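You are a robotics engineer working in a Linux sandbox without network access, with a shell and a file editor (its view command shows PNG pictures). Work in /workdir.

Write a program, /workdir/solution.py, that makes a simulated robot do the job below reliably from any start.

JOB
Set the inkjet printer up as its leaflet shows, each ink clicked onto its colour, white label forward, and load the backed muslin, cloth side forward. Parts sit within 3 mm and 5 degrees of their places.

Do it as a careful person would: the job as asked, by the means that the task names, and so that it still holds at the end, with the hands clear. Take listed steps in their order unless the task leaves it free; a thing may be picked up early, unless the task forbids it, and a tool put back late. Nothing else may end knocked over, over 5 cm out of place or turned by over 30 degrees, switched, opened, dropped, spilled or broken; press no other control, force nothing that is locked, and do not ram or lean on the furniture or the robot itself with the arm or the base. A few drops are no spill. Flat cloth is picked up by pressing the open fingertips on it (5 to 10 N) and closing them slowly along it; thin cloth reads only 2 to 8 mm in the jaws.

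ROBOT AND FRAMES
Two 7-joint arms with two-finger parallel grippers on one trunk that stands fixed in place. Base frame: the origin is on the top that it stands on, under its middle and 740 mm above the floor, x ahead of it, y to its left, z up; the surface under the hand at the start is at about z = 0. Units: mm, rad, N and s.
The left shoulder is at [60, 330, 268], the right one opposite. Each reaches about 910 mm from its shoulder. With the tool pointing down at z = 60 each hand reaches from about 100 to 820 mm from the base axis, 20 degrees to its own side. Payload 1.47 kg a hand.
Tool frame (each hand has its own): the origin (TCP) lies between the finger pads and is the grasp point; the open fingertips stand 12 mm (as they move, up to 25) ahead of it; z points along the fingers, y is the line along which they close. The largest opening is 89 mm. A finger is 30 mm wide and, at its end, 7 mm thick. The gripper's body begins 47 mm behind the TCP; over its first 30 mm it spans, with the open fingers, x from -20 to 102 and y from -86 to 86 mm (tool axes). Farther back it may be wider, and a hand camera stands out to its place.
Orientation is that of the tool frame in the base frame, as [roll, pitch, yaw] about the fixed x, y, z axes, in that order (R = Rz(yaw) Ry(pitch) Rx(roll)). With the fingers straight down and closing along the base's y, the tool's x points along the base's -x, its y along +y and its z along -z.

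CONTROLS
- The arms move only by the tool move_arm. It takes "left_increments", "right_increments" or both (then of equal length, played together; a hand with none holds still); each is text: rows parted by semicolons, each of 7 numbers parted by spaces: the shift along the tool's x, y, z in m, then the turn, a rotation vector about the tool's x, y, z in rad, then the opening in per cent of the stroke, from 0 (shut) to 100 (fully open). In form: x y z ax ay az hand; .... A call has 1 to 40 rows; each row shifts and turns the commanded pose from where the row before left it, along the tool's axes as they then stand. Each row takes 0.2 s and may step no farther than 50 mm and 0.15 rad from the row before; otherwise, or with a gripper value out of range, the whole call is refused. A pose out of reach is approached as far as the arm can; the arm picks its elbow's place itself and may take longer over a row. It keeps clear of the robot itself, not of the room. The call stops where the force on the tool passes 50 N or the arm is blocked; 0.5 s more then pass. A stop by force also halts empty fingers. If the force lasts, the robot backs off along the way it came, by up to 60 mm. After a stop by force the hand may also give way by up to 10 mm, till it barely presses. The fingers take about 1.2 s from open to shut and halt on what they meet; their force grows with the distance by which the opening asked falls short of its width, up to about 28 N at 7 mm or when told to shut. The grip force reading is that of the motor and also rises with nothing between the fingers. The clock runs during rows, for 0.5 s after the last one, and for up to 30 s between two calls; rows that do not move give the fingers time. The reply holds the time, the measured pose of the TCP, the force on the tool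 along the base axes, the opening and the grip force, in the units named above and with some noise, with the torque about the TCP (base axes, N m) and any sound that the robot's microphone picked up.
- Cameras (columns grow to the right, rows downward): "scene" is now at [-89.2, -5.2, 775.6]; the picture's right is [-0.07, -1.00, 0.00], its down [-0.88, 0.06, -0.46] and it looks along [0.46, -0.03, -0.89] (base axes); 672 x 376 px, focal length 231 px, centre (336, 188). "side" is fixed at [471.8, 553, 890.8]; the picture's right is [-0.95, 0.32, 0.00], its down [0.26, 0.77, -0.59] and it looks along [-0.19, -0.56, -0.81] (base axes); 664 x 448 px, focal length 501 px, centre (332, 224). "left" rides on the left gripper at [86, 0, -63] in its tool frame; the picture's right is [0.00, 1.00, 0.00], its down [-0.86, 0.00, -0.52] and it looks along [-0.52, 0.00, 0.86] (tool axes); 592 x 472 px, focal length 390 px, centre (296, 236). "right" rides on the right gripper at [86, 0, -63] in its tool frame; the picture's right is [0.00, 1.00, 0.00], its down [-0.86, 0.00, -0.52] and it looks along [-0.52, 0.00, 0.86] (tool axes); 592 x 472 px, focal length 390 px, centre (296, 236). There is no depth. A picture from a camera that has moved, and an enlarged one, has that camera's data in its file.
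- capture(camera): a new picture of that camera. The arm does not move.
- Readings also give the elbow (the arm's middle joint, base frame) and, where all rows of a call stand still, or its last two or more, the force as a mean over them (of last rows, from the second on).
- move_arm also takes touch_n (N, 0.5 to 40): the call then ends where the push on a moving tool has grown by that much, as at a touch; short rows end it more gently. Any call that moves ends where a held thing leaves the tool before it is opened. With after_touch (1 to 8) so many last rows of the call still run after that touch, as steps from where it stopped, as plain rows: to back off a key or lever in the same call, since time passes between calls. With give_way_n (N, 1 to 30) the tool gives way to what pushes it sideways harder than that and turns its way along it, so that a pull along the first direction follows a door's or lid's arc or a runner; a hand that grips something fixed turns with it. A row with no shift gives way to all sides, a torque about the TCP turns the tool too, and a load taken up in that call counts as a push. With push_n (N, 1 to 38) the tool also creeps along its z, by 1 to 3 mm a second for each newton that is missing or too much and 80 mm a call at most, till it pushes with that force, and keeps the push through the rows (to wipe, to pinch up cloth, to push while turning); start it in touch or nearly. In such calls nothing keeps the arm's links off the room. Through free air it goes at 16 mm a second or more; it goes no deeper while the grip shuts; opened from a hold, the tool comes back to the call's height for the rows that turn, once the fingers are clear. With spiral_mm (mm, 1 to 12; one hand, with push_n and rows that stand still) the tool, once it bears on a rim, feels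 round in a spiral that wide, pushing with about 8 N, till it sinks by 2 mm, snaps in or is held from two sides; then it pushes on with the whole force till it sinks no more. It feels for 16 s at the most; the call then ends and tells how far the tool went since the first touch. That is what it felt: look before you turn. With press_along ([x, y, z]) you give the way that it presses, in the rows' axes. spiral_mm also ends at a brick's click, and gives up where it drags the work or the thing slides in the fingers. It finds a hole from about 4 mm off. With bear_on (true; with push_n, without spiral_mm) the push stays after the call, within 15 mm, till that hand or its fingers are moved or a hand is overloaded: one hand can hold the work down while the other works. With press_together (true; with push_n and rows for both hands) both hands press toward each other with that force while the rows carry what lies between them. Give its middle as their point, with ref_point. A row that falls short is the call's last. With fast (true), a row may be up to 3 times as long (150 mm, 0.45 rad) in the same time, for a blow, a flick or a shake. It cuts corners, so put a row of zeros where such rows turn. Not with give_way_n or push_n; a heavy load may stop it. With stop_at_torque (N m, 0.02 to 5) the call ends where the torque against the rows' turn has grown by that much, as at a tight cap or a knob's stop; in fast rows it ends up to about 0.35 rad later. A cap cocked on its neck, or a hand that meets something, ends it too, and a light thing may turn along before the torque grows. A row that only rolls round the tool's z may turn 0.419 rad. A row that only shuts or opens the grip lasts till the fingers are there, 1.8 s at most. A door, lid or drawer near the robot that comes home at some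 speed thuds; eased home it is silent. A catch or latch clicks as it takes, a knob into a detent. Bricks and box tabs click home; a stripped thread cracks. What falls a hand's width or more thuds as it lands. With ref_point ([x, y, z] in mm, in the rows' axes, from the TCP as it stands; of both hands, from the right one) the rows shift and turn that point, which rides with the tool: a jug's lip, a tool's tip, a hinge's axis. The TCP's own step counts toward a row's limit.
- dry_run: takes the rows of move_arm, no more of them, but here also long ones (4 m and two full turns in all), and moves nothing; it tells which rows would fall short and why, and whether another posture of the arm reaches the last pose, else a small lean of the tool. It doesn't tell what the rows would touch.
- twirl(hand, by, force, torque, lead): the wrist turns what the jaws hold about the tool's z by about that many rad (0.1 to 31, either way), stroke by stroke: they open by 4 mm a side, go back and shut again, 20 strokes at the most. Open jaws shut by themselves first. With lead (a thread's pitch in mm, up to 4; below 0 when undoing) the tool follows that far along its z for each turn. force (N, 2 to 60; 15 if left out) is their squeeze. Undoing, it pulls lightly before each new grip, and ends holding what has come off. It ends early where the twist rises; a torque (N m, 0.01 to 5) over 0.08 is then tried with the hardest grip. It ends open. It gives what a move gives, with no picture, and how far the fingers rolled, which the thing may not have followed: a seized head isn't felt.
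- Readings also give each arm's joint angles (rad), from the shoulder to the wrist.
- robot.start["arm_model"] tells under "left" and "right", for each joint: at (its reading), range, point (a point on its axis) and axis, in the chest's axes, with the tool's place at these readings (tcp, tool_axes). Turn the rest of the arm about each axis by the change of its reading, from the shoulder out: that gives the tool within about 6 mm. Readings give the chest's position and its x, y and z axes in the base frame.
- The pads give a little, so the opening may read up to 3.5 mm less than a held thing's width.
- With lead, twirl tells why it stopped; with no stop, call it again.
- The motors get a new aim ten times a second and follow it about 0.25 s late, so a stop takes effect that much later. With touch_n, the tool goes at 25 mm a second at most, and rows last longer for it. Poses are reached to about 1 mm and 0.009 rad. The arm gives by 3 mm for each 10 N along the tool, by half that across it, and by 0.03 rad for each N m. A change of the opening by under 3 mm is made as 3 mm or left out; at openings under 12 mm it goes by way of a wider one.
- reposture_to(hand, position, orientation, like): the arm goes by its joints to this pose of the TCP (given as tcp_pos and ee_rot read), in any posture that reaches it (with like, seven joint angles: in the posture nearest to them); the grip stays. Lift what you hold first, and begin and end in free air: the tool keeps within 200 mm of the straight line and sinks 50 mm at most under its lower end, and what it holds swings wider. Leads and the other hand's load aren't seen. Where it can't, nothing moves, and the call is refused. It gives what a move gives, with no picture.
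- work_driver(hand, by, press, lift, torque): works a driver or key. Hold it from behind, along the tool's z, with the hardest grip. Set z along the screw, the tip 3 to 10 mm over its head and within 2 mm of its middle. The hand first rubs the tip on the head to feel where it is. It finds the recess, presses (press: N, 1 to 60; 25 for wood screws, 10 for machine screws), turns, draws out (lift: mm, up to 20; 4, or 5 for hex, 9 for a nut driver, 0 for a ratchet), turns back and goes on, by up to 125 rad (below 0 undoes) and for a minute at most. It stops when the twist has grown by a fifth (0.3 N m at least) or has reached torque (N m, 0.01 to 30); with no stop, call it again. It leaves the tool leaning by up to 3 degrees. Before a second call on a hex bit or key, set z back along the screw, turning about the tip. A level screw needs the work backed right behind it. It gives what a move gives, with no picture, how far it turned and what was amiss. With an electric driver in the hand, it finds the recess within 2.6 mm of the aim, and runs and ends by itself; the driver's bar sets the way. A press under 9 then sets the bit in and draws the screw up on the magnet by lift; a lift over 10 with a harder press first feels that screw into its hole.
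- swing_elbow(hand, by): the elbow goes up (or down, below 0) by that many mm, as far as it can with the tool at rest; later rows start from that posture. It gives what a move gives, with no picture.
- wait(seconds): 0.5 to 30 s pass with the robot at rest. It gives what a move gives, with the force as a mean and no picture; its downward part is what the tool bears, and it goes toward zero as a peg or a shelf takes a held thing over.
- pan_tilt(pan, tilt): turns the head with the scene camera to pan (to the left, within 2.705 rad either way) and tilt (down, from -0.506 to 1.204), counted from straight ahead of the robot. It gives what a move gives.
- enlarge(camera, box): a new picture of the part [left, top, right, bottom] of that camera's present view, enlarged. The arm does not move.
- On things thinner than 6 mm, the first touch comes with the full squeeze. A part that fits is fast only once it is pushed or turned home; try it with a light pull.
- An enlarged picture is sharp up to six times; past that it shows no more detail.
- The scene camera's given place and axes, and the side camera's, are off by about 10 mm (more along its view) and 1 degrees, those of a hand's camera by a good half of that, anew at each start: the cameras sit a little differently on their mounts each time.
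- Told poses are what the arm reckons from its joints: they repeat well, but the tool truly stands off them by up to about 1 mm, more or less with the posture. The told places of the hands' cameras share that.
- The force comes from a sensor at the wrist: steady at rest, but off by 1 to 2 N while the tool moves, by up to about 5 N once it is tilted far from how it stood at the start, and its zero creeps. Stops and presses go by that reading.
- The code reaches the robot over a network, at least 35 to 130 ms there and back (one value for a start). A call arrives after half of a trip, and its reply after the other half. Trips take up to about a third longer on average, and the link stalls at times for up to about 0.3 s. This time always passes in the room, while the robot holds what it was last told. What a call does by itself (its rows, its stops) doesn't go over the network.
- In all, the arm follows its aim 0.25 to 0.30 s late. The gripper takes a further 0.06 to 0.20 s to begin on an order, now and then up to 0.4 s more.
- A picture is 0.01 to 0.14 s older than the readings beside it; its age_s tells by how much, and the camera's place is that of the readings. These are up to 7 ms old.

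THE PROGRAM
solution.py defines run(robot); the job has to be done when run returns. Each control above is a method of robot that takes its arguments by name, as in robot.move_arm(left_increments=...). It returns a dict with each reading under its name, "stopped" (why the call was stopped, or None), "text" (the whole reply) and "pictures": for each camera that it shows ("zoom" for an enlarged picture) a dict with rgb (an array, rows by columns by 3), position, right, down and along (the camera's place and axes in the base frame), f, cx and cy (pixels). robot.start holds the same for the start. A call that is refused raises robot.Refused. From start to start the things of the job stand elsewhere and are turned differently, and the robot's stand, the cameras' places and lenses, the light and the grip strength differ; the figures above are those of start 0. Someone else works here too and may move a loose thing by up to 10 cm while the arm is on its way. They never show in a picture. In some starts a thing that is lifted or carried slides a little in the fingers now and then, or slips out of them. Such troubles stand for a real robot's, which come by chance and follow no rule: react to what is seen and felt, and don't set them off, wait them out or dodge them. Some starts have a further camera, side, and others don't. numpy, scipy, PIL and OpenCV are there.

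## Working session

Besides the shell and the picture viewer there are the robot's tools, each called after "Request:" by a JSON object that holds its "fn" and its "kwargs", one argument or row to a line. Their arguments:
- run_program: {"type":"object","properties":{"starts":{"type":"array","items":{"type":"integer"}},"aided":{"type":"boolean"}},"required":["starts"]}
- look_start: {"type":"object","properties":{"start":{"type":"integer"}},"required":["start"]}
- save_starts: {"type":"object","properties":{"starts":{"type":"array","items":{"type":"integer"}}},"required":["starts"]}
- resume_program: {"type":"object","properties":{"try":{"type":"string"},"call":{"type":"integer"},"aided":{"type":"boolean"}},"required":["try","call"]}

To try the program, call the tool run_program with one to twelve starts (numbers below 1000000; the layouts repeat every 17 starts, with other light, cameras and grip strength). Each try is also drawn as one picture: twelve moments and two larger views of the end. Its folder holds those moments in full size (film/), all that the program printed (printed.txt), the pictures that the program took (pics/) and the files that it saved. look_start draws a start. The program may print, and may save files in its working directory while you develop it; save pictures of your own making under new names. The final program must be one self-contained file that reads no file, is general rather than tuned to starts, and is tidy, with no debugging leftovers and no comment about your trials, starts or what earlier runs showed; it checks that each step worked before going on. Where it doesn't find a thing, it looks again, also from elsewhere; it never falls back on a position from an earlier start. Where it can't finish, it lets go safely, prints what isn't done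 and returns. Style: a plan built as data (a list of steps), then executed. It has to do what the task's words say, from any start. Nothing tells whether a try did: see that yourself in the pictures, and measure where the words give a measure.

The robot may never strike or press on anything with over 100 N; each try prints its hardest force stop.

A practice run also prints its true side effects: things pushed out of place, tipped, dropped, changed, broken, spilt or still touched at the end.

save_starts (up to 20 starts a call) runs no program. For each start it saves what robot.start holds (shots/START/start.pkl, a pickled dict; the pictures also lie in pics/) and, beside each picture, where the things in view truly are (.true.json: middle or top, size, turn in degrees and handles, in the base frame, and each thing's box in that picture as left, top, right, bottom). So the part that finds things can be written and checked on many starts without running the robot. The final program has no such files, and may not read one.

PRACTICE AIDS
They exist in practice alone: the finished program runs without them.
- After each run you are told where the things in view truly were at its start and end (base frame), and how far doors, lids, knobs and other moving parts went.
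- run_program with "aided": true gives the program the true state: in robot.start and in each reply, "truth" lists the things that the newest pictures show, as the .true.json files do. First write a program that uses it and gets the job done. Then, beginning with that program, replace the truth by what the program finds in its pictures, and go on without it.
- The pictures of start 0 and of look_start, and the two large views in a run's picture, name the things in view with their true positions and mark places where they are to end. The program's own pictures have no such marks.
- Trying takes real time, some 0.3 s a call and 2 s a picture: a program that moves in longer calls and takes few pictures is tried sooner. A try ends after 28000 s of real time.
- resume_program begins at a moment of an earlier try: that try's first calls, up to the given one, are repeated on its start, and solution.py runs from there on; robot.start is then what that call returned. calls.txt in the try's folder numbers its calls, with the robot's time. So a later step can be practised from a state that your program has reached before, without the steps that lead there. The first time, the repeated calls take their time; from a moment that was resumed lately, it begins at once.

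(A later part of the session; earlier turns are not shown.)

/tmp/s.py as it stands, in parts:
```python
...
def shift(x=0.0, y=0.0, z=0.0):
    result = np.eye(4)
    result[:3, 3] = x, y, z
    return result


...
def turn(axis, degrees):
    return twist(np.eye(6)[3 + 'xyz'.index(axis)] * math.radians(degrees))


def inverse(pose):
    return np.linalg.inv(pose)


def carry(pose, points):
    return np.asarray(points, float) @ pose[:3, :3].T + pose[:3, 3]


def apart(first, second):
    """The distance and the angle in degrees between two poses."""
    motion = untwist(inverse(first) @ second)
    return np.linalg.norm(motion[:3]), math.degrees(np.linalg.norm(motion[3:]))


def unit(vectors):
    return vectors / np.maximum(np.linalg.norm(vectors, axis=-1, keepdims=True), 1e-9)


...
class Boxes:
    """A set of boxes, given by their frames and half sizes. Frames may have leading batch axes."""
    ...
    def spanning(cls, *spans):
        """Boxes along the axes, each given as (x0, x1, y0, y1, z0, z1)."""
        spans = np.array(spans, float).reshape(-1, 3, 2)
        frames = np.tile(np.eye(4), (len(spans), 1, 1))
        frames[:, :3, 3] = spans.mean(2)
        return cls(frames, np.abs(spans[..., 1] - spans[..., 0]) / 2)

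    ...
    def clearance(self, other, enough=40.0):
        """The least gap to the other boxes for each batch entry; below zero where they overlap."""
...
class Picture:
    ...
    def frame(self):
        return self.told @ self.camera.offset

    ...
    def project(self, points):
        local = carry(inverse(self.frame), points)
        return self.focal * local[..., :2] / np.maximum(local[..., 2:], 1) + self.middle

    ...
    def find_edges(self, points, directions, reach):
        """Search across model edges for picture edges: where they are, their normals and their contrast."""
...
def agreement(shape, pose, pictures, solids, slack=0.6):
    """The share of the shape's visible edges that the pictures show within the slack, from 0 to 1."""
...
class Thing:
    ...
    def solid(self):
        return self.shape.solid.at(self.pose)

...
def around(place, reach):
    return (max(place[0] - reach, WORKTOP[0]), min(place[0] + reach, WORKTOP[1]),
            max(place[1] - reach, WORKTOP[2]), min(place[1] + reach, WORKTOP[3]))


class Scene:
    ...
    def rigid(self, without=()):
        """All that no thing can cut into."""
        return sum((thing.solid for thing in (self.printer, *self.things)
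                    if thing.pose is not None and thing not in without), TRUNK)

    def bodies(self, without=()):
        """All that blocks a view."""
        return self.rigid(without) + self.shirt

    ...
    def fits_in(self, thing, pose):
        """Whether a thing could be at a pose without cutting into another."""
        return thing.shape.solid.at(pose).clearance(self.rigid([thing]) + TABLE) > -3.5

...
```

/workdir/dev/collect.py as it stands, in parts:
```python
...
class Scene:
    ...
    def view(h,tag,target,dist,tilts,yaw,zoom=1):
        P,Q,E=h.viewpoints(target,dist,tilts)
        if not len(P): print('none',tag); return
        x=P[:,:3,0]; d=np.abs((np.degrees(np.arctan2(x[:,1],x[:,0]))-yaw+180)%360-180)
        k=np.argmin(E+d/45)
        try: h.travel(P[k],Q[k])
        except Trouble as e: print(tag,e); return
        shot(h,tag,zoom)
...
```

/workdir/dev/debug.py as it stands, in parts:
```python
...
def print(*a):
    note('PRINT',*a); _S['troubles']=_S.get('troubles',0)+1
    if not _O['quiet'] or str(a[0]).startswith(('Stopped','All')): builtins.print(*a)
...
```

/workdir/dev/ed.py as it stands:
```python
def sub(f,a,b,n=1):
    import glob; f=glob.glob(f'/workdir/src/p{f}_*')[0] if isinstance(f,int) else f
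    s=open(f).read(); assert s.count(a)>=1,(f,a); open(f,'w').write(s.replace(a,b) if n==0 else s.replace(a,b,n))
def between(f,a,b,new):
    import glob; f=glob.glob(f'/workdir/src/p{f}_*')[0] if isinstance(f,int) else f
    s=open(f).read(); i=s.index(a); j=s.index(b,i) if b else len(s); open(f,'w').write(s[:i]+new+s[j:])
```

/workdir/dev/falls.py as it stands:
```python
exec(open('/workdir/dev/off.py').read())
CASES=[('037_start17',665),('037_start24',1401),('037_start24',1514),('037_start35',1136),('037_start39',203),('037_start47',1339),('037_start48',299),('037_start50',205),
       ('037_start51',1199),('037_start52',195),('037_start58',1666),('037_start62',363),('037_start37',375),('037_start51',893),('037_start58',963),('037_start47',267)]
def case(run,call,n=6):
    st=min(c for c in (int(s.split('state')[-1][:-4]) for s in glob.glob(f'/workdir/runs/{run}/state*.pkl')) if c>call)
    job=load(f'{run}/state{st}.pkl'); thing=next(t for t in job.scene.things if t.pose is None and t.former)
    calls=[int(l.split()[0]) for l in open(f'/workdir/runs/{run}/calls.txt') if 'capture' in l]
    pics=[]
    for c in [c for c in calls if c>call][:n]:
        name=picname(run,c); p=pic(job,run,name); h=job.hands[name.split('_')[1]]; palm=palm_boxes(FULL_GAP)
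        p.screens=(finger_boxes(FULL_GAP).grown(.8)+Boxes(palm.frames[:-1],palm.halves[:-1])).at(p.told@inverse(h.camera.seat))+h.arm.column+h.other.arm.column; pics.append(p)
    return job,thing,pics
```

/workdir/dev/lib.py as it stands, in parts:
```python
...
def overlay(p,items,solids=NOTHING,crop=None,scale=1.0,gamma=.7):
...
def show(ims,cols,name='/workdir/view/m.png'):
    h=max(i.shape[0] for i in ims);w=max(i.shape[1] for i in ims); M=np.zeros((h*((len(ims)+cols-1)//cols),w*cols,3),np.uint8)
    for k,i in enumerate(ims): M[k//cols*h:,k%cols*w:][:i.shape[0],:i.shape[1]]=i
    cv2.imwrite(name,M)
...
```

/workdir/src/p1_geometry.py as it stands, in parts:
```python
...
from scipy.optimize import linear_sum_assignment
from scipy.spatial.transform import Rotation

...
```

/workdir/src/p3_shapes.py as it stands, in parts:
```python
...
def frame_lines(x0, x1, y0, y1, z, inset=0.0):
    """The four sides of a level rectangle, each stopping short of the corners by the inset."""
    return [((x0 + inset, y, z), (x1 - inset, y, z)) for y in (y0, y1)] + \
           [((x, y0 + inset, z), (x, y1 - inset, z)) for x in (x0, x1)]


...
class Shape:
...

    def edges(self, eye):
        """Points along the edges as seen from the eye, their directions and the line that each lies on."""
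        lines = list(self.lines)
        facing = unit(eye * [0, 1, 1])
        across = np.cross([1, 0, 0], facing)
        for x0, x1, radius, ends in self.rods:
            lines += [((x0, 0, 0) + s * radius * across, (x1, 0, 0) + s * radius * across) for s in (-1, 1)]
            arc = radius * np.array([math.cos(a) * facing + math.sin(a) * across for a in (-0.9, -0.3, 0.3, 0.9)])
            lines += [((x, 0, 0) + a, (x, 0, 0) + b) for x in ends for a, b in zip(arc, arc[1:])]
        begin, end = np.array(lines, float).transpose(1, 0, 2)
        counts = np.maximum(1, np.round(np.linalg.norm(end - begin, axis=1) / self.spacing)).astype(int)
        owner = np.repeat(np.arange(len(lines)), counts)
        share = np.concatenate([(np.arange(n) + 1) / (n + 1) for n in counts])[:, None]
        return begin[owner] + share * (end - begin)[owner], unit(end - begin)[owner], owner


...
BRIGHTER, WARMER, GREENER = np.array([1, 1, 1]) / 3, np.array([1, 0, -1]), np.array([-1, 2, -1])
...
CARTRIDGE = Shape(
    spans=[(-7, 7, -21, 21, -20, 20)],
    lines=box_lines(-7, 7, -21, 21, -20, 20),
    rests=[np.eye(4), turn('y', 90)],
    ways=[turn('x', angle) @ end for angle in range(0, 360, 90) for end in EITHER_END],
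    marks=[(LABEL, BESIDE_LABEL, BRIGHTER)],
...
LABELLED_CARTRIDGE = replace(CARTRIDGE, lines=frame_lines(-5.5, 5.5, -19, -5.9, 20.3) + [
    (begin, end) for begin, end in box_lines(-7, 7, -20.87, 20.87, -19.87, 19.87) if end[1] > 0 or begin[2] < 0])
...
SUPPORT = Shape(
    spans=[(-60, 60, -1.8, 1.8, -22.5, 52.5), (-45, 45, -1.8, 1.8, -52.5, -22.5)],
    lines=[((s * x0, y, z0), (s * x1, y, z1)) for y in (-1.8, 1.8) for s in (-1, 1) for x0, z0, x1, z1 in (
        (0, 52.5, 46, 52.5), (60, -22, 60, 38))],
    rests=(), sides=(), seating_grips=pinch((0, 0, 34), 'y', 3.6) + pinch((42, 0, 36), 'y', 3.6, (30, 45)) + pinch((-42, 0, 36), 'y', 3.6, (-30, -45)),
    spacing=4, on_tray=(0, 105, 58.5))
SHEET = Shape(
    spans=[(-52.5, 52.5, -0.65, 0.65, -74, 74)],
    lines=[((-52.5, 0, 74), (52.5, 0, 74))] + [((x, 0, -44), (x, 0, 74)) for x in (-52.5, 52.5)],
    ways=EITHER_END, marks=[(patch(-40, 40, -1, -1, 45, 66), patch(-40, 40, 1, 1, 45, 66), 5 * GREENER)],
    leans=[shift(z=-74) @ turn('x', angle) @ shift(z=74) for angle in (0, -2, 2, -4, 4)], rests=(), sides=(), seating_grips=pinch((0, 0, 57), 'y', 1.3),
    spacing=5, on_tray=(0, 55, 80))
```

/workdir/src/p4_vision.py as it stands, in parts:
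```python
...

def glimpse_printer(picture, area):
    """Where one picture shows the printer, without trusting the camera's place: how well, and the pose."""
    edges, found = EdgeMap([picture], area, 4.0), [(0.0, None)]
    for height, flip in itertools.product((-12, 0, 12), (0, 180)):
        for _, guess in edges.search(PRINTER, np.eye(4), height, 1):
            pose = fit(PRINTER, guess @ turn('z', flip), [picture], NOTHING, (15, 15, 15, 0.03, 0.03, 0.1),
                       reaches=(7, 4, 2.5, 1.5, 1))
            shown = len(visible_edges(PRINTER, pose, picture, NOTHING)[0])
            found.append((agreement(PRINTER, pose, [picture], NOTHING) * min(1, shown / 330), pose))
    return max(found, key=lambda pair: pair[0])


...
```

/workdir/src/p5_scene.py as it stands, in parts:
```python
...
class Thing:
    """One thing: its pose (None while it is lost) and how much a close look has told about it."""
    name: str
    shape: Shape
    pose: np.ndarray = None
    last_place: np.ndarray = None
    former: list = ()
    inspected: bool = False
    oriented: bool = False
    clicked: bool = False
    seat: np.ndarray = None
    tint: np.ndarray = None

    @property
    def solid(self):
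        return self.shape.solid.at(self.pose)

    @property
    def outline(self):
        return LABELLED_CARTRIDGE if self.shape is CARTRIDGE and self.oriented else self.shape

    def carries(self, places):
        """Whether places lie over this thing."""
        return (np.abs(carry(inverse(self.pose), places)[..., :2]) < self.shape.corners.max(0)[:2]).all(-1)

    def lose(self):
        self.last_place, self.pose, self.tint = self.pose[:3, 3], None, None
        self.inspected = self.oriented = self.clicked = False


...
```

View /workdir/view/m.png

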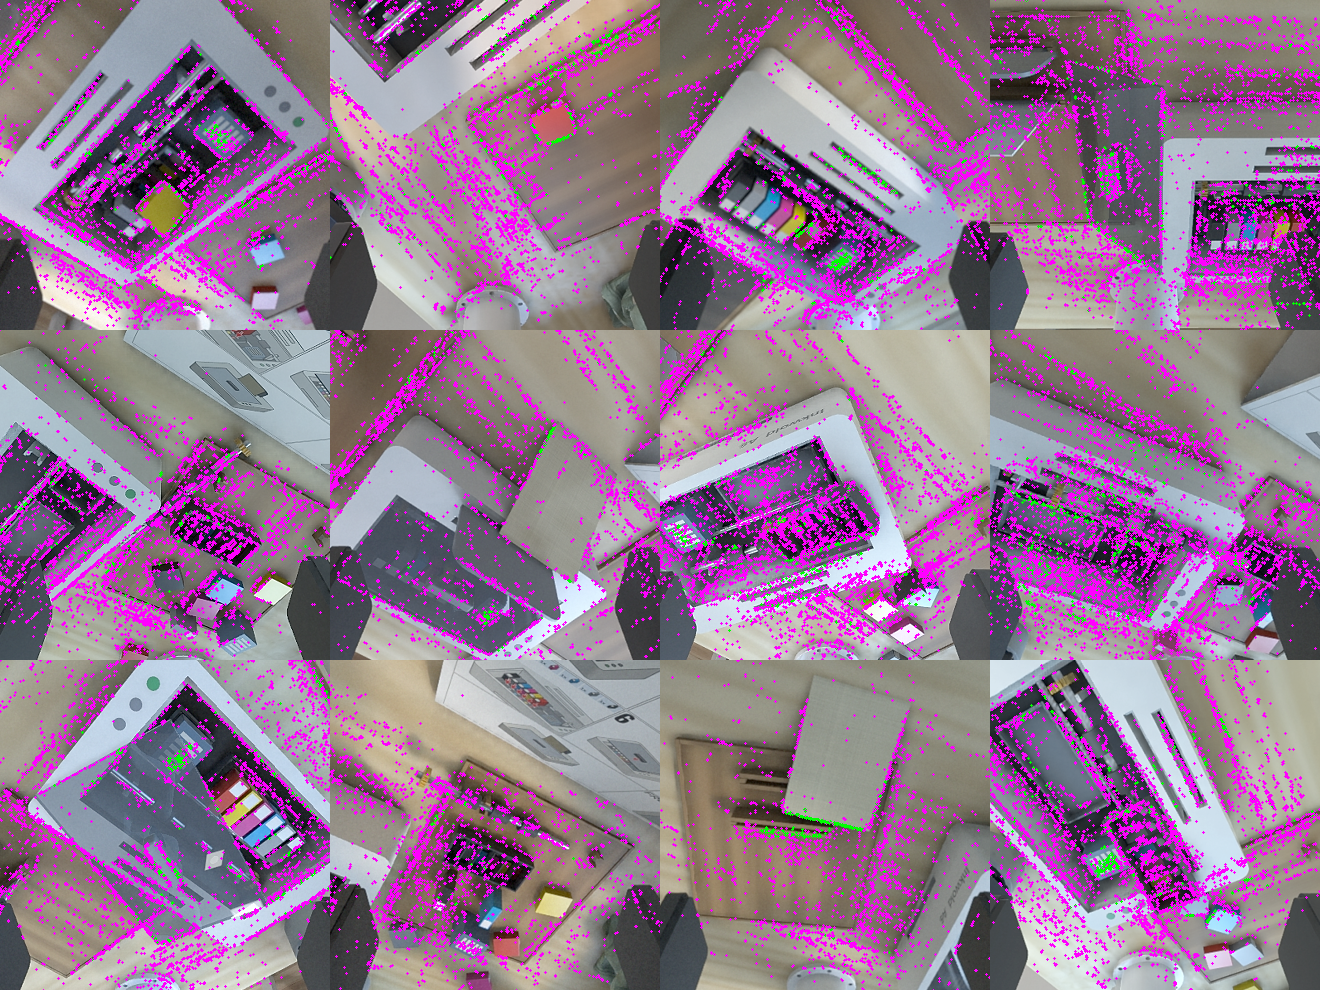

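```bash
cd /workdir; cat > /tmp/cloud.py <<'E'
def straight_edges(picture, area):
    """The sharp straight edges in a picture of an area, as the rays through their two ends."""
    shades = np.log(picture.rgb + 30)
    detector, ends = cv2.createLineSegmentDetector(scale=1.0, quant=QUANT), []
    for weights in ((40, 40, 40), (120, 0, -120), (-120, 240, -120)):
        channel = shades @ np.array(weights, np.float32)
        found = detector.detect(np.clip(channel - (channel.min() + channel.max()) / 2 + 128, 0, 255).astype(np.uint8))[0]
        ends += [] if found is None else list(found.reshape(-1, 2, 2))
    ends = np.reshape(ends, (-1, 2, 2))
    ends = ends[np.linalg.norm(ends[:, 1] - ends[:, 0], axis=1) > 10]
    rays = np.dstack([(ends - picture.middle) / picture.focal, np.ones((len(ends), 2))]) @ picture.frame[:3, :3].T
    points = picture.eye + 300 * rays[:, :1] + 300 * np.diff(rays, axis=1) * np.linspace(.15, .85, 4)[:, None]
    directions = unit(np.diff(rays, axis=1)).repeat(4, 1)
    found, normals, contrast = picture.find_edges(points.reshape(-1, 3), directions.reshape(-1, 3), 1.5)
    sharp = np.median(contrast.reshape(-1, 4), 1) > SHARP
    return unit(rays[sharp]), ends[sharp]
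QUANT=1.0; SHARP=1.2
E
cat > /tmp/a.py <<'E'
exec(open('/workdir/dev/falls.py').read()); exec(open('/tmp/cloud.py').read())
ims=[]; out={}
for run,call in CASES[:12]:
    job,th,pics=case(run,call); t=time.process_time()
    p=pics[4]; R,E=straight_edges(p,None); t=time.process_time()-t
    print(run,call,th.name,len(R),round(t,2))
    c=(*th.last_place[:2],40); im=overlay(p,[],crop=(c,190),scale=330)
    cc=p.project(np.array([c],float))[0]; w=190*p.focal/np.linalg.norm(p.eye-c); sc=330/(2*w)
    for a,b in (E-(cc-w))*sc: cv2.line(im,tuple(int(v) for v in a),tuple(int(v) for v in b),(0,255,0),1)
    ims.append(im)
show(ims,4)
E
python3 /tmp/a.py
```

```text
037_start17 665 ink cartridge 588 0.1
037_start24 1401 ink cartridge 568 0.07
037_start24 1514 ink cartridge 553 0.08
037_start35 1136 cover 617 0.07
037_start39 203 feed roller 855 0.08
037_start47 1339 muslin sheet 445 0.06
037_start48 299 print head 686 0.08
037_start50 205 feed roller 668 0.08
037_start51 1199 cover 634 0.08
037_start52 195 feed roller 860 0.1
037_start58 1666 muslin sheet 331 0.06
037_start62 363 print head 703 0.08
```

View /workdir/view/m.png

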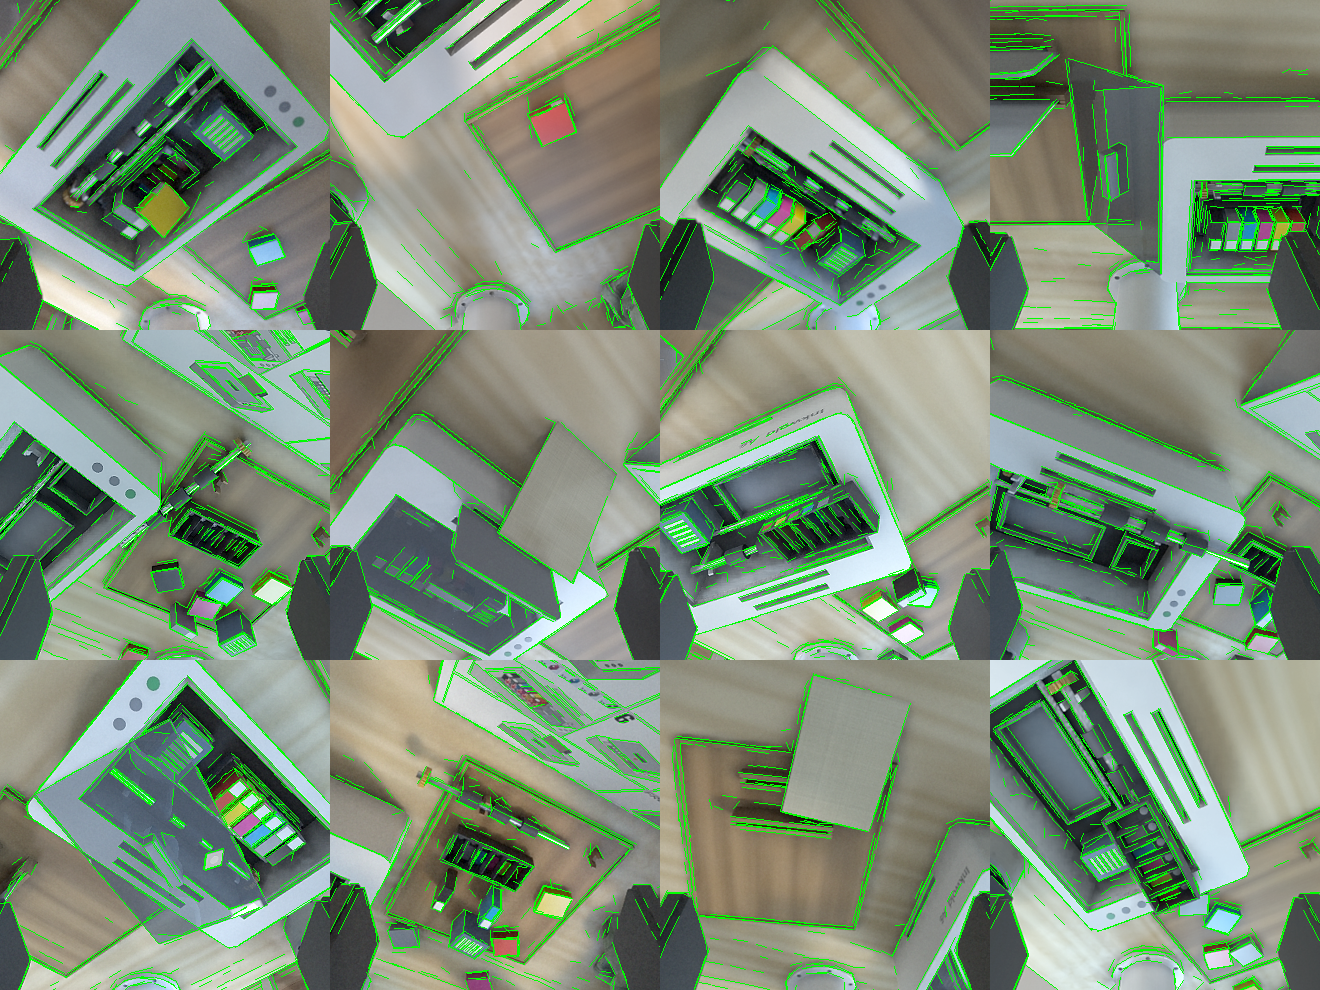

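```bash
cd /workdir; cat >> /tmp/cloud.py <<'E'
def overlap(rays, segments):
    """How much of their joint length the edges between pairs of rays share."""
    along = (segments[:, 1] - segments[:, 0])[:, None]
    first, second = np.sort(dot(rays, along)), dot(segments, along)
    return (np.minimum(first, second)[:, 1] - np.maximum(first, second)[:, 0]) / np.ptp(np.c_[first, second], axis=1)

def triangulate(pictures, area):
    views = []
    for picture in pictures:
        rays = straight_edges(picture, area)[0]
        views.append((picture.eye, rays, unit(np.cross(rays[:, 0], rays[:, 1]))))
    low, high = np.array([area[0]-40, area[2]-40, -5]), np.array([area[1]+40, area[3]+40, 200])
    result = []
    for eye, rays, planes in views:
        others, lines, owners = [view for view in views if view[0] is not eye], [], []
        for other_eye, other_rays, other_planes in others:
            depths = other_planes @ (other_eye - eye) / (rays @ other_planes.T)
            heights = eye[2] + depths * rays[..., 2:]
            a, b = np.nonzero(((heights > low[2]) & (heights < high[2])).all(1) & (np.abs(planes @ other_planes.T) < 0.99))
            ends = eye + depths[a, :, b][..., None] * rays[a]
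            kept = ((ends > low) & (ends < high)).all((1, 2)) & (overlap(unit(ends - other_eye), other_rays[b]) > 0.4)
            lines.append(ends[kept]); owners.append(a[kept])
        lines, owners = np.concatenate(lines), np.concatenate(owners)
        support = np.zeros((len(others), len(lines)))
        for shares, (other_eye, other_rays, other_planes) in zip(support, others):
            seen = unit(lines - other_eye)
            a, b = np.nonzero(np.abs(seen[:, 0].astype(np.float32) @ other_planes.T.astype(np.float32)) < 0.006)
            miss = np.abs(dot(seen[a], other_planes[b, None])).max(1)
            np.maximum.at(shares, a, overlap(seen[a], other_rays[b]) / (1 + (miss / 0.004) ** 4))
        support = support.sum(0)
        order = np.argsort(-support)
        best = order[np.unique(owners[order], return_index=True)[1]]
        result.append(np.c_[lines[best].reshape(-1, 6), support[best]])
    return np.concatenate(result)
def floating(F, solids, least=1.3):
    F = F[F[:, 6] > least]; lines = F[:, :6].reshape(-1, 2, 3)
    frames = np.tile(np.eye(4), (len(F), 3, 1, 1, 1))
    frames[:, :, 0, :3, 3] = lines[:, :1] + np.diff(lines, axis=1) * np.array([.1, .5, .9])[:, None]
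    gaps = Boxes(frames, np.zeros((1, 3))).clearance(solids, 6)
    return F[(gaps.max(1) > 3.5) & (gaps.min(1) > -2.5)]
E
cat > /tmp/a.py <<'E'
exec(open('/workdir/dev/falls.py').read()); exec(open('/tmp/cloud.py').read())
ims=[]; out={}
for run,call in CASES:
    job,th,pics=case(run,call); t=time.process_time()
    F=triangulate(pics,around(th.last_place,190)); t=time.process_time()-t
    sc=job.scene; H=floating(F,sum((t.solid for t in sc.trays),sc.bodies()+sc.fittings+sc.keep_out+TABLE)); out[run,call]=F
    print(run,call,th.name,len(F),len(H),(H[:,6]>2).sum(),round(t,1))
    p=pics[4]; c=(*th.last_place[:2],40); im=overlay(p,[],crop=(c,190),scale=330)
    cc=p.project(np.array([c],float))[0]; w=190*p.focal/np.linalg.norm(p.eye-c); sc=330/(2*w)
    for (a,b),s in zip((p.project(H[:,:6].reshape(-1,2,3))-(cc-w))*sc,H[:,6]): cv2.line(im,tuple(int(v) for v in a),tuple(int(v) for v in b),(0,255,0) if s>2 else (255,0,255),1)
    ims.append(im)
show(ims[:12],4); pickle.dump(out,open('/tmp/clouds.pkl','wb'))
E
python3 /tmp/a.py
```

```text
037_start17 665 ink cartridge 2837 559 217 4.1
037_start24 1401 ink cartridge 2242 352 139 2.8
037_start24 1514 ink cartridge 2897 498 182 4.8
037_start35 1136 cover 2769 566 233 5.1
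037_start39 203 feed roller 3686 607 285 7.2
037_start47 1339 muslin sheet 2325 237 70 2.4
037_start48 299 print head 3628 929 425 7.5
037_start50 205 feed roller 3509 683 255 6.2
037_start51 1199 cover 3061 496 207 5.7
037_start52 195 feed roller 2977 395 115 6.0
037_start58 1666 muslin sheet 1263 115 35 1.4
037_start62 363 print head 3249 724 309 6.5
037_start37 375 print head 3042 545 162 5.0
037_start51 893 ink cartridge 3028 457 135 5.5
037_start58 963 ink cartridge 2514 264 89 3.2
037_start47 267 waste pad 3387 777 332 6.5
```

View /workdir/view/m.png

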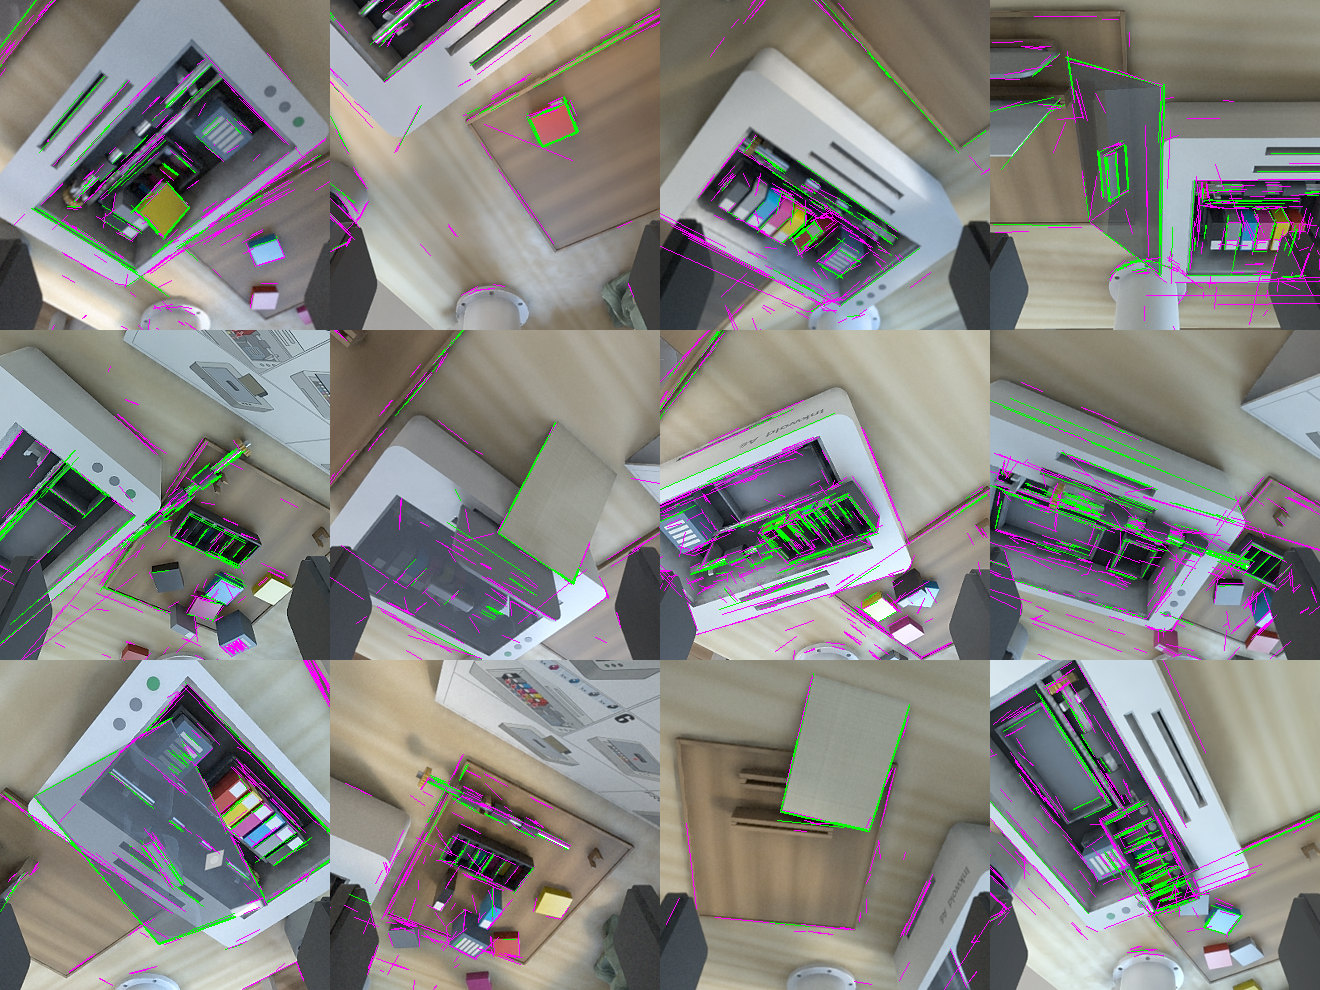

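```bash
cd /workdir; cp -r src /tmp/src_before_fall; cat > /tmp/e.py <<'E'
exec(open('/workdir/dev/ed.py').read())
between(3,'    def edges(self, eye):','        counts = ','''    def segments(self, eye):
        """The two ends of each edge as seen from the eye."""
        lines = list(self.lines)
        facing = unit(eye * [0, 1, 1])
        across = np.cross([1, 0, 0], facing)
        for x0, x1, radius, ends in self.rods:
            lines += [((x0, 0, 0) + s * radius * across, (x1, 0, 0) + s * radius * across) for s in (-1, 1)]
            arc = radius * np.array([math.cos(a) * facing + math.sin(a) * across for a in (-0.9, -0.3, 0.3, 0.9)])
            lines += [((x, 0, 0) + a, (x, 0, 0) + b) for x in ends for a, b in zip(arc, arc[1:])]
        return np.array(lines, float)

    def edges(self, eye):
        """Points along the edges as seen from the eye, their directions and the line that each lies on."""
        begin, end = self.segments(eye).transpose(1, 0, 2)
''')
open('/workdir/src/p3_shapes.py','a').write('''
FALLEN = {SUPPORT: replace(SUPPORT, lines=SUPPORT.lines + [((s * x0, y, z0), (s * x1, y, z1)) for y in (-1.8, 1.8) for s in (-1, 1)
                                                           for x0, z0, x1, z1 in ((0, -52.5, 45, -52.5), (45, -52.5, 45, -22.5))]),
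          SHEET: replace(SHEET, lines=[((x0, 0, z0), (x1, 0, z1)) for (x0, z0, _), (x1, z1, _) in frame_lines(-52.5, 52.5, -74, 74, 0)])}
''')
sub(1,'from scipy.spatial.transform','from scipy.spatial import cKDTree\nfrom scipy.spatial.transform')
sub(4,'''def glimpse_printer(''','''def straight_edges(picture):
    """The sharp straight edges in a picture, as the rays through their two ends."""
    shades, detector, ends = np.log(picture.rgb + 30), cv2.createLineSegmentDetector(scale=1.0, quant=1.0), []
    for weights in (BRIGHTER, WARMER, GREENER):
        channel = 120 * shades @ weights
        found = detector.detect(np.clip(channel - (channel.min() + channel.max()) / 2 + 128, 0, 255).astype(np.uint8))[0]
        ends += [] if found is None else [pair for pair in found.reshape(-1, 2, 2) if math.dist(*pair) > 10]
    rays = np.dstack([(np.array(ends) - picture.middle) / picture.focal, np.ones((len(ends), 2))]) @ picture.frame[:3, :3].T
    contrasts = [picture.find_edges(picture.eye + 300 * (rays[:, 0] + share * (rays[:, 1] - rays[:, 0])),
                                    unit(rays[:, 1] - rays[:, 0]), 1.5)[2] for share in (0.2, 0.5, 0.8)]
    return unit(rays[np.median(contrasts, 0) > 1.2])


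def overlap(first, second):
    """The share of their joint length that edges between pairs of rays have in common."""
    along = np.diff(second, axis=1)
    first, second = np.sort(dot(first, along)), dot(second, along)
    return (np.minimum(first, second)[:, 1] - np.maximum(first, second)[:, 0]) / np.ptp(np.c_[first, second], axis=1)


def floating_edges(pictures, area, solids):
    """The straight edges over an area that several pictures agree on and that stand clear of all that is known, best first."""
    views = [(picture.eye, rays, unit(np.cross(rays[:, 0], rays[:, 1])))
             for picture, rays in zip(pictures, map(straight_edges, pictures))]
    low, high, found = (area[0], area[2], -5), (area[1], area[3], 200), []
    for eye, rays, planes in views:
        others, lines, owners = [view for view in views if view[0] is not eye], [], []
        for other_eye, other_rays, other_planes in others:
            depths = other_planes @ (other_eye - eye) / (rays @ other_planes.T + 1e-9)
            own, other = np.nonzero((np.abs(depths - 450) < 350).all(1) & (np.abs(planes @ other_planes.T) < 0.99))
            ends = eye + depths[own, :, other][..., None] * rays[own]
            kept = ((ends > low) & (ends < high)).all((1, 2))
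            kept[kept] = overlap(unit(ends[kept] - other_eye), other_rays[other[kept]]) > 0.4
            lines, owners = [*lines, ends[kept]], [*owners, own[kept]]
        lines, owners = np.concatenate(lines), np.concatenate(owners)
        shares = np.zeros((len(others), len(lines)))
        for share, (other_eye, other_rays, other_planes) in zip(shares, others):
            seen = unit(lines - other_eye)
            for first in range(0, len(lines), 2000):
                line, other = np.nonzero(np.abs(seen[first:first + 2000, 0] @ other_planes.T) < 0.006)
                miss = np.abs(dot(seen[first + line], other_planes[other, None])).max(1)
                np.maximum.at(share, first + line, overlap(seen[first + line], other_rays[other]) / (1 + (miss / 0.004) ** 4))
        order = np.argsort(-shares.sum(0))
        found += [(shares[:, k].sum(), lines[k]) for k in order[np.unique(owners[order], return_index=True)[1]]]
    lines = np.reshape([line for support, line in sorted(found, key=lambda pair: -pair[0]) if support > 1.3], (-1, 2, 3))
    probes = np.reshape([shift(*point) for line in lines for point in np.linspace(*line, 5)[1:4]], (-1, 3, 4, 4))
    gaps = Boxes.spanning([0] * 6).at(probes).clearance(solids, 6)
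    return lines[(gaps.max(1) > 3.5) & (gaps.min(1) > -2.5)]


def line_frame(begin, end):
    """A pose at the beginning of a line with its x along it."""
    result, along = shift(*begin), unit(end - begin)
    across = unit(np.cross(along, np.eye(3)[np.abs(along).argmin()]))
    result[:3, :3] = np.c_[along, across, np.cross(along, across)]
    return result


def poses_along(shape, lines):
    """Poses that lay an edge of the shape on one of the lines, first those that lay most of its edges on others."""
    above = np.array([0, 0, 1e3])
    own = [ends for line in shape.segments(above) if math.dist(*line) > 12 for ends in (line, line[::-1])]
    points, directions, _ = shape.edges(above)
    points, directions = points[::len(points) // 40], directions[::len(points) // 40]
    rolls = [turn('x', angle) for angle in np.arange(0, 360, 150 / np.median(np.ptp(shape.corners, axis=0)))]
    lengths = np.repeat([math.dist(*ends) for ends in own], len(rolls))
    laid = (np.array(rolls) @ inverse(np.array([line_frame(*ends) for ends in own]))[:, None]).reshape(-1, 4, 4)
    directions, points = directions @ laid[:, :3, :3].transpose(0, 2, 1), points @ laid[:, :3, :3].transpose(0, 2, 1) + laid[:, None, :3, 3]
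    cloud = np.array([(*point, *unit(line[1] - line[0])) for line in lines for point in np.linspace(*line, int(math.dist(*line) / 2) + 2)])
    low = cloud[:, :3].min(0) - 8
    cells = np.stack(np.meshgrid(*map(np.arange, low, cloud[:, :3].max(0) + 8, [2.5] * 3), indexing='ij'), -1)
    distance, nearest = cKDTree(cloud[:, :3]).query(cells, distance_upper_bound=5)
    field = (np.r_[cloud[:, 3:], [(0, 0, 0)]][nearest] / (1 + (distance[..., None] / 5) ** 4)).astype(np.float32)
    found = []
    for line in [line for line in lines if math.dist(*line) < lengths.max() + 8][:120]:
        chosen = np.flatnonzero(lengths > math.dist(*line) - 8)
        for frame in (line_frame(*line), line_frame(*line[::-1])):
            places = np.clip(((carry(frame, points[chosen]) - low) / 2.5).round().astype(int), 0, np.array(field.shape[:3]) - 1)
            scores = (dot(field[tuple(np.moveaxis(places, -1, 0))] @ frame[:3, :3], directions[chosen]) ** 4).mean(1)
            found.append((scores.max(), frame @ laid[chosen[scores.argmax()]]))
    return found


def glimpse_printer(''')
sub(5,'''    clicked: bool = False
''','''    clicked: bool = False
    fallen: bool = False
''')
sub(5,'''        return LABELLED_CARTRIDGE if self.shape is CARTRIDGE and self.oriented else self.shape''','''        """The shape with all the edges that can be counted on as the thing lies."""
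        if self.shape is CARTRIDGE and self.oriented:
            return LABELLED_CARTRIDGE
        return FALLEN.get(self.shape, self.shape) if self.fallen else self.shape''')
E
python3 /tmp/e.py; cat > /tmp/a.py <<'E'
exec(open('/workdir/dev/falls.py').read())
ims=[]
for run,call in CASES:
    job,th,pics=case(run,call); th.fallen=True; t=time.process_time(); sc=job.scene; sh=th.outline
    L=floating_edges(pics,around(th.last_place,230),sum((t.solid for t in sc.trays),sc.bodies()+sc.fittings+sc.keep_out+TABLE)); t1=time.process_time()
    found=sorted(poses_along(sh,L),key=lambda p:-p[0]); t2=time.process_time()
    G=[]; b=sc.bodies()+sc.fittings
    for s,P in found:
        if len(G)<12 and all(apart(P,Q)[0]>6 for _,Q in G) and sh.solid.at(P).clearance(sc.rigid()+TABLE)>-7: G.append((s,P))
    R=[]
    for k,(s,P) in enumerate(G):
        P=fit(sh,P,pics,b,TIPPED); R.append((agreement(sh,P,pics,b,1.0),s,k,P,sc.fits_in(th,P)))
    R.sort(key=lambda r:-r[0])
    print(run,call,th.name,len(L),'t %.0f %.0f %.0f'%(t1-t,t2-t1,time.process_time()-t2),' | '.join('%.2f %.2f #%d %s%s'%(*r[:3],r[3][:3,3].round().astype(int),'' if r[4] else 'X') for r in R[:3]))
    ims.append(overlay(pics[4],[(sh,R[0][3])],b,crop=((*th.last_place[:2],40),190),scale=330))
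show(ims,4)
E
python3 /tmp/a.py
```

```text
Traceback (most recent call last):
  File "/tmp/a.py", line 6, in <module>
    found=sorted(poses_along(sh,L),key=lambda p:-p[0]); t2=time.process_time()
                 ~~~~~~~~~~~^^^^^^
  File "/workdir/src/p4_vision.py", line 299, in poses_along
    points, directions, _ = shape.edges(above)
                            ~~~~~~~~~~~^^^^^^^
  File "/workdir/src/p3_shapes.py", line 112, in edges
    owner = np.repeat(np.arange(len(lines)), counts)
                                    ^^^^^
NameError: name 'lines' is not defined. Did you mean: 'self.lines'?
```

View /workdir/view/m.png

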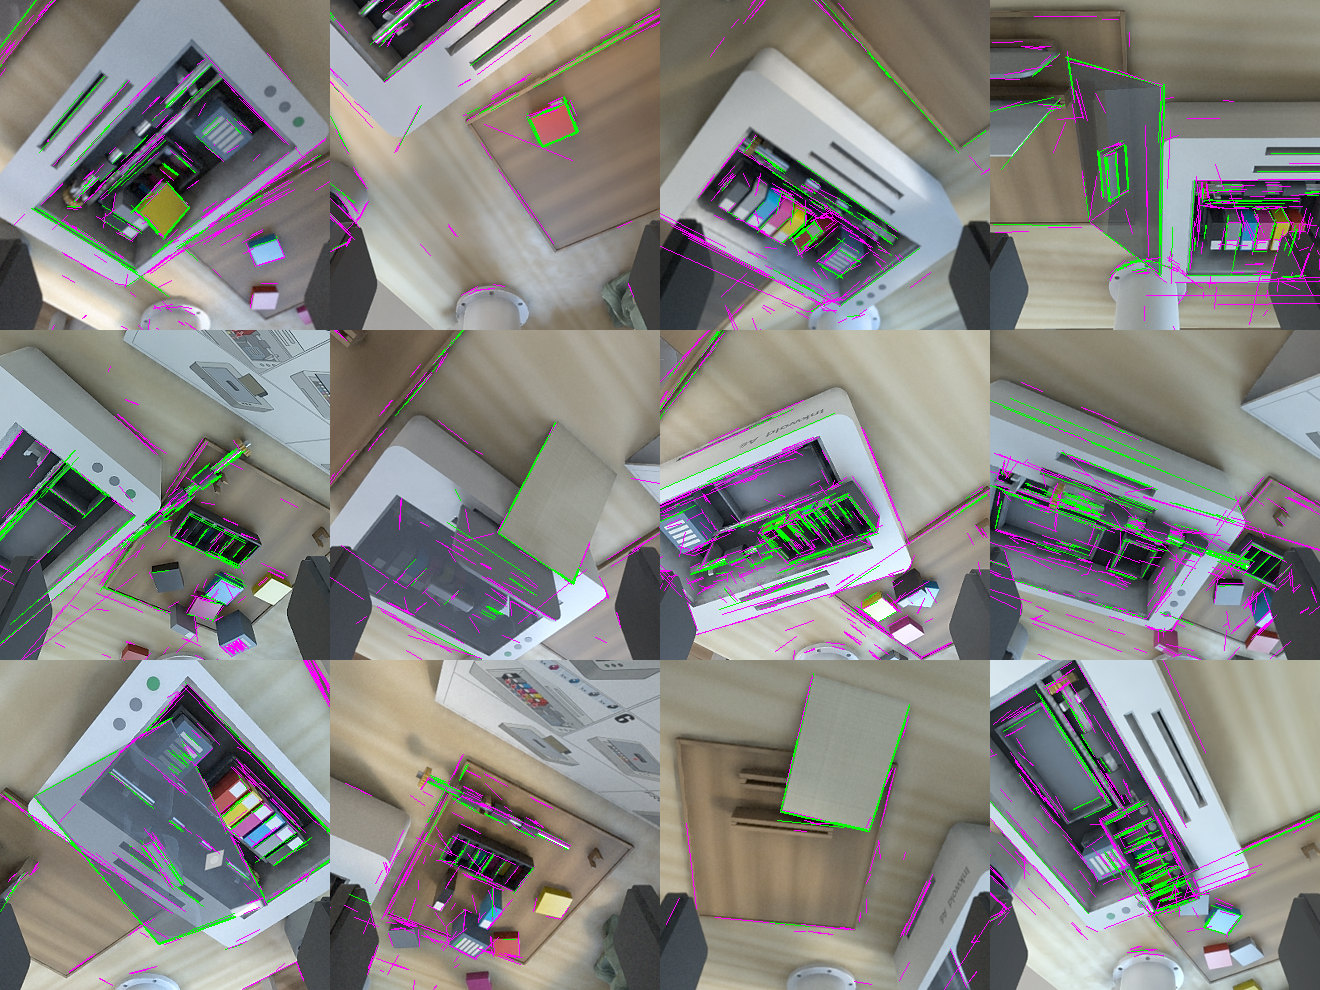

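```bash
cd /workdir; sed -i 's/owner = np.repeat(np.arange(len(lines)), counts)/owner = np.repeat(np.arange(len(counts)), counts)/' src/p3_shapes.py; python3 /tmp/a.py
```

```text
037_start17 665 ink cartridge 529 t 5 3 0 0.86 0.34 #1 [274 -80  77] | 0.85 0.66 #0 [274 -80  77] | 0.57 0.31 #4 [304 -49  58]X
037_start24 1401 ink cartridge 339 t 3 2 0 0.81 0.39 #2 [304 -58  14] | 0.81 0.53 #0 [304 -58  14] | 0.54 0.33 #3 [308 -58  14]
037_start24 1514 ink cartridge 463 t 5 3 0 0.76 0.47 #0 [275 182  54] | 0.71 0.31 #2 [275 182  53] | 0.49 0.28 #5 [325 138  70]X
037_start35 1136 cover 536 t 6 4 1 0.92 0.30 #8 [313 355  47] | 0.84 0.77 #0 [314 366  59] | 0.79 0.48 #1 [313 358  43]
037_start39 203 feed roller 592 t 7 1 1 0.76 0.62 #0 [ 395 -118   17] | 0.67 0.46 #6 [ 395 -117   17] | 0.62 0.49 #4 [ 394 -118   21]
037_start47 1339 muslin sheet 229 t 3 3 0 0.91 0.48 #0 [ 426 -102   54] | 0.84 0.40 #1 [ 422 -102   58] | 0.50 0.23 #9 [419 167  11]
037_start48 299 print head 917 t 8 6 1 0.87 0.67 #0 [339 -39  97] | 0.65 0.46 #3 [306 -34  89]X | 0.62 0.36 #5 [339 -44  99]
037_start50 205 feed roller 681 t 7 2 1 0.85 0.51 #2 [399 -86 105] | 0.85 0.56 #0 [399 -86 105] | 0.61 0.41 #10 [399 -79 106]
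037_start51 1199 cover 483 t 6 4 1 0.85 0.88 #0 [321  23 104] | 0.74 0.62 #1 [324  22 104] | 0.63 0.57 #3 [337  18 104]
037_start52 195 feed roller 378 t 6 1 1 0.73 0.56 #1 [443 -66  19] | 0.57 0.58 #0 [443 -73  18] | 0.55 0.34 #6 [442 -65  23]
037_start58 1666 muslin sheet 104 t 1 2 0 0.91 0.74 #0 [491 420  17] | 0.58 0.48 #2 [474 420  20] | 0.54 0.65 #1 [488 420  17]
037_start62 363 print head 720 t 7 5 1 0.76 0.60 #0 [238 -49  98] | 0.65 0.50 #2 [239 -31  93] | 0.60 0.47 #5 [237 -66 103]
037_start37 375 print head 530 t 5 5 1 0.79 0.56 #0 [346  56 107] | 0.65 0.38 #6 [338  56 107] | 0.62 0.40 #4 [354  56 107]
037_start51 893 ink cartridge 427 t 6 2 0 0.87 0.54 #0 [ 341 -305   26] | 0.81 0.26 #5 [ 341 -305   26] | 0.55 0.29 #3 [ 343 -300   26]
037_start58 963 ink cartridge 252 t 3 2 0 0.83 0.24 #10 [366 -70  25] | 0.78 0.51 #0 [366 -70  25] | 0.49 0.25 #7 [355 145  87]
037_start47 267 waste pad 760 t 7 5 0 0.95 0.86 #0 [ 294 -200  118]
```

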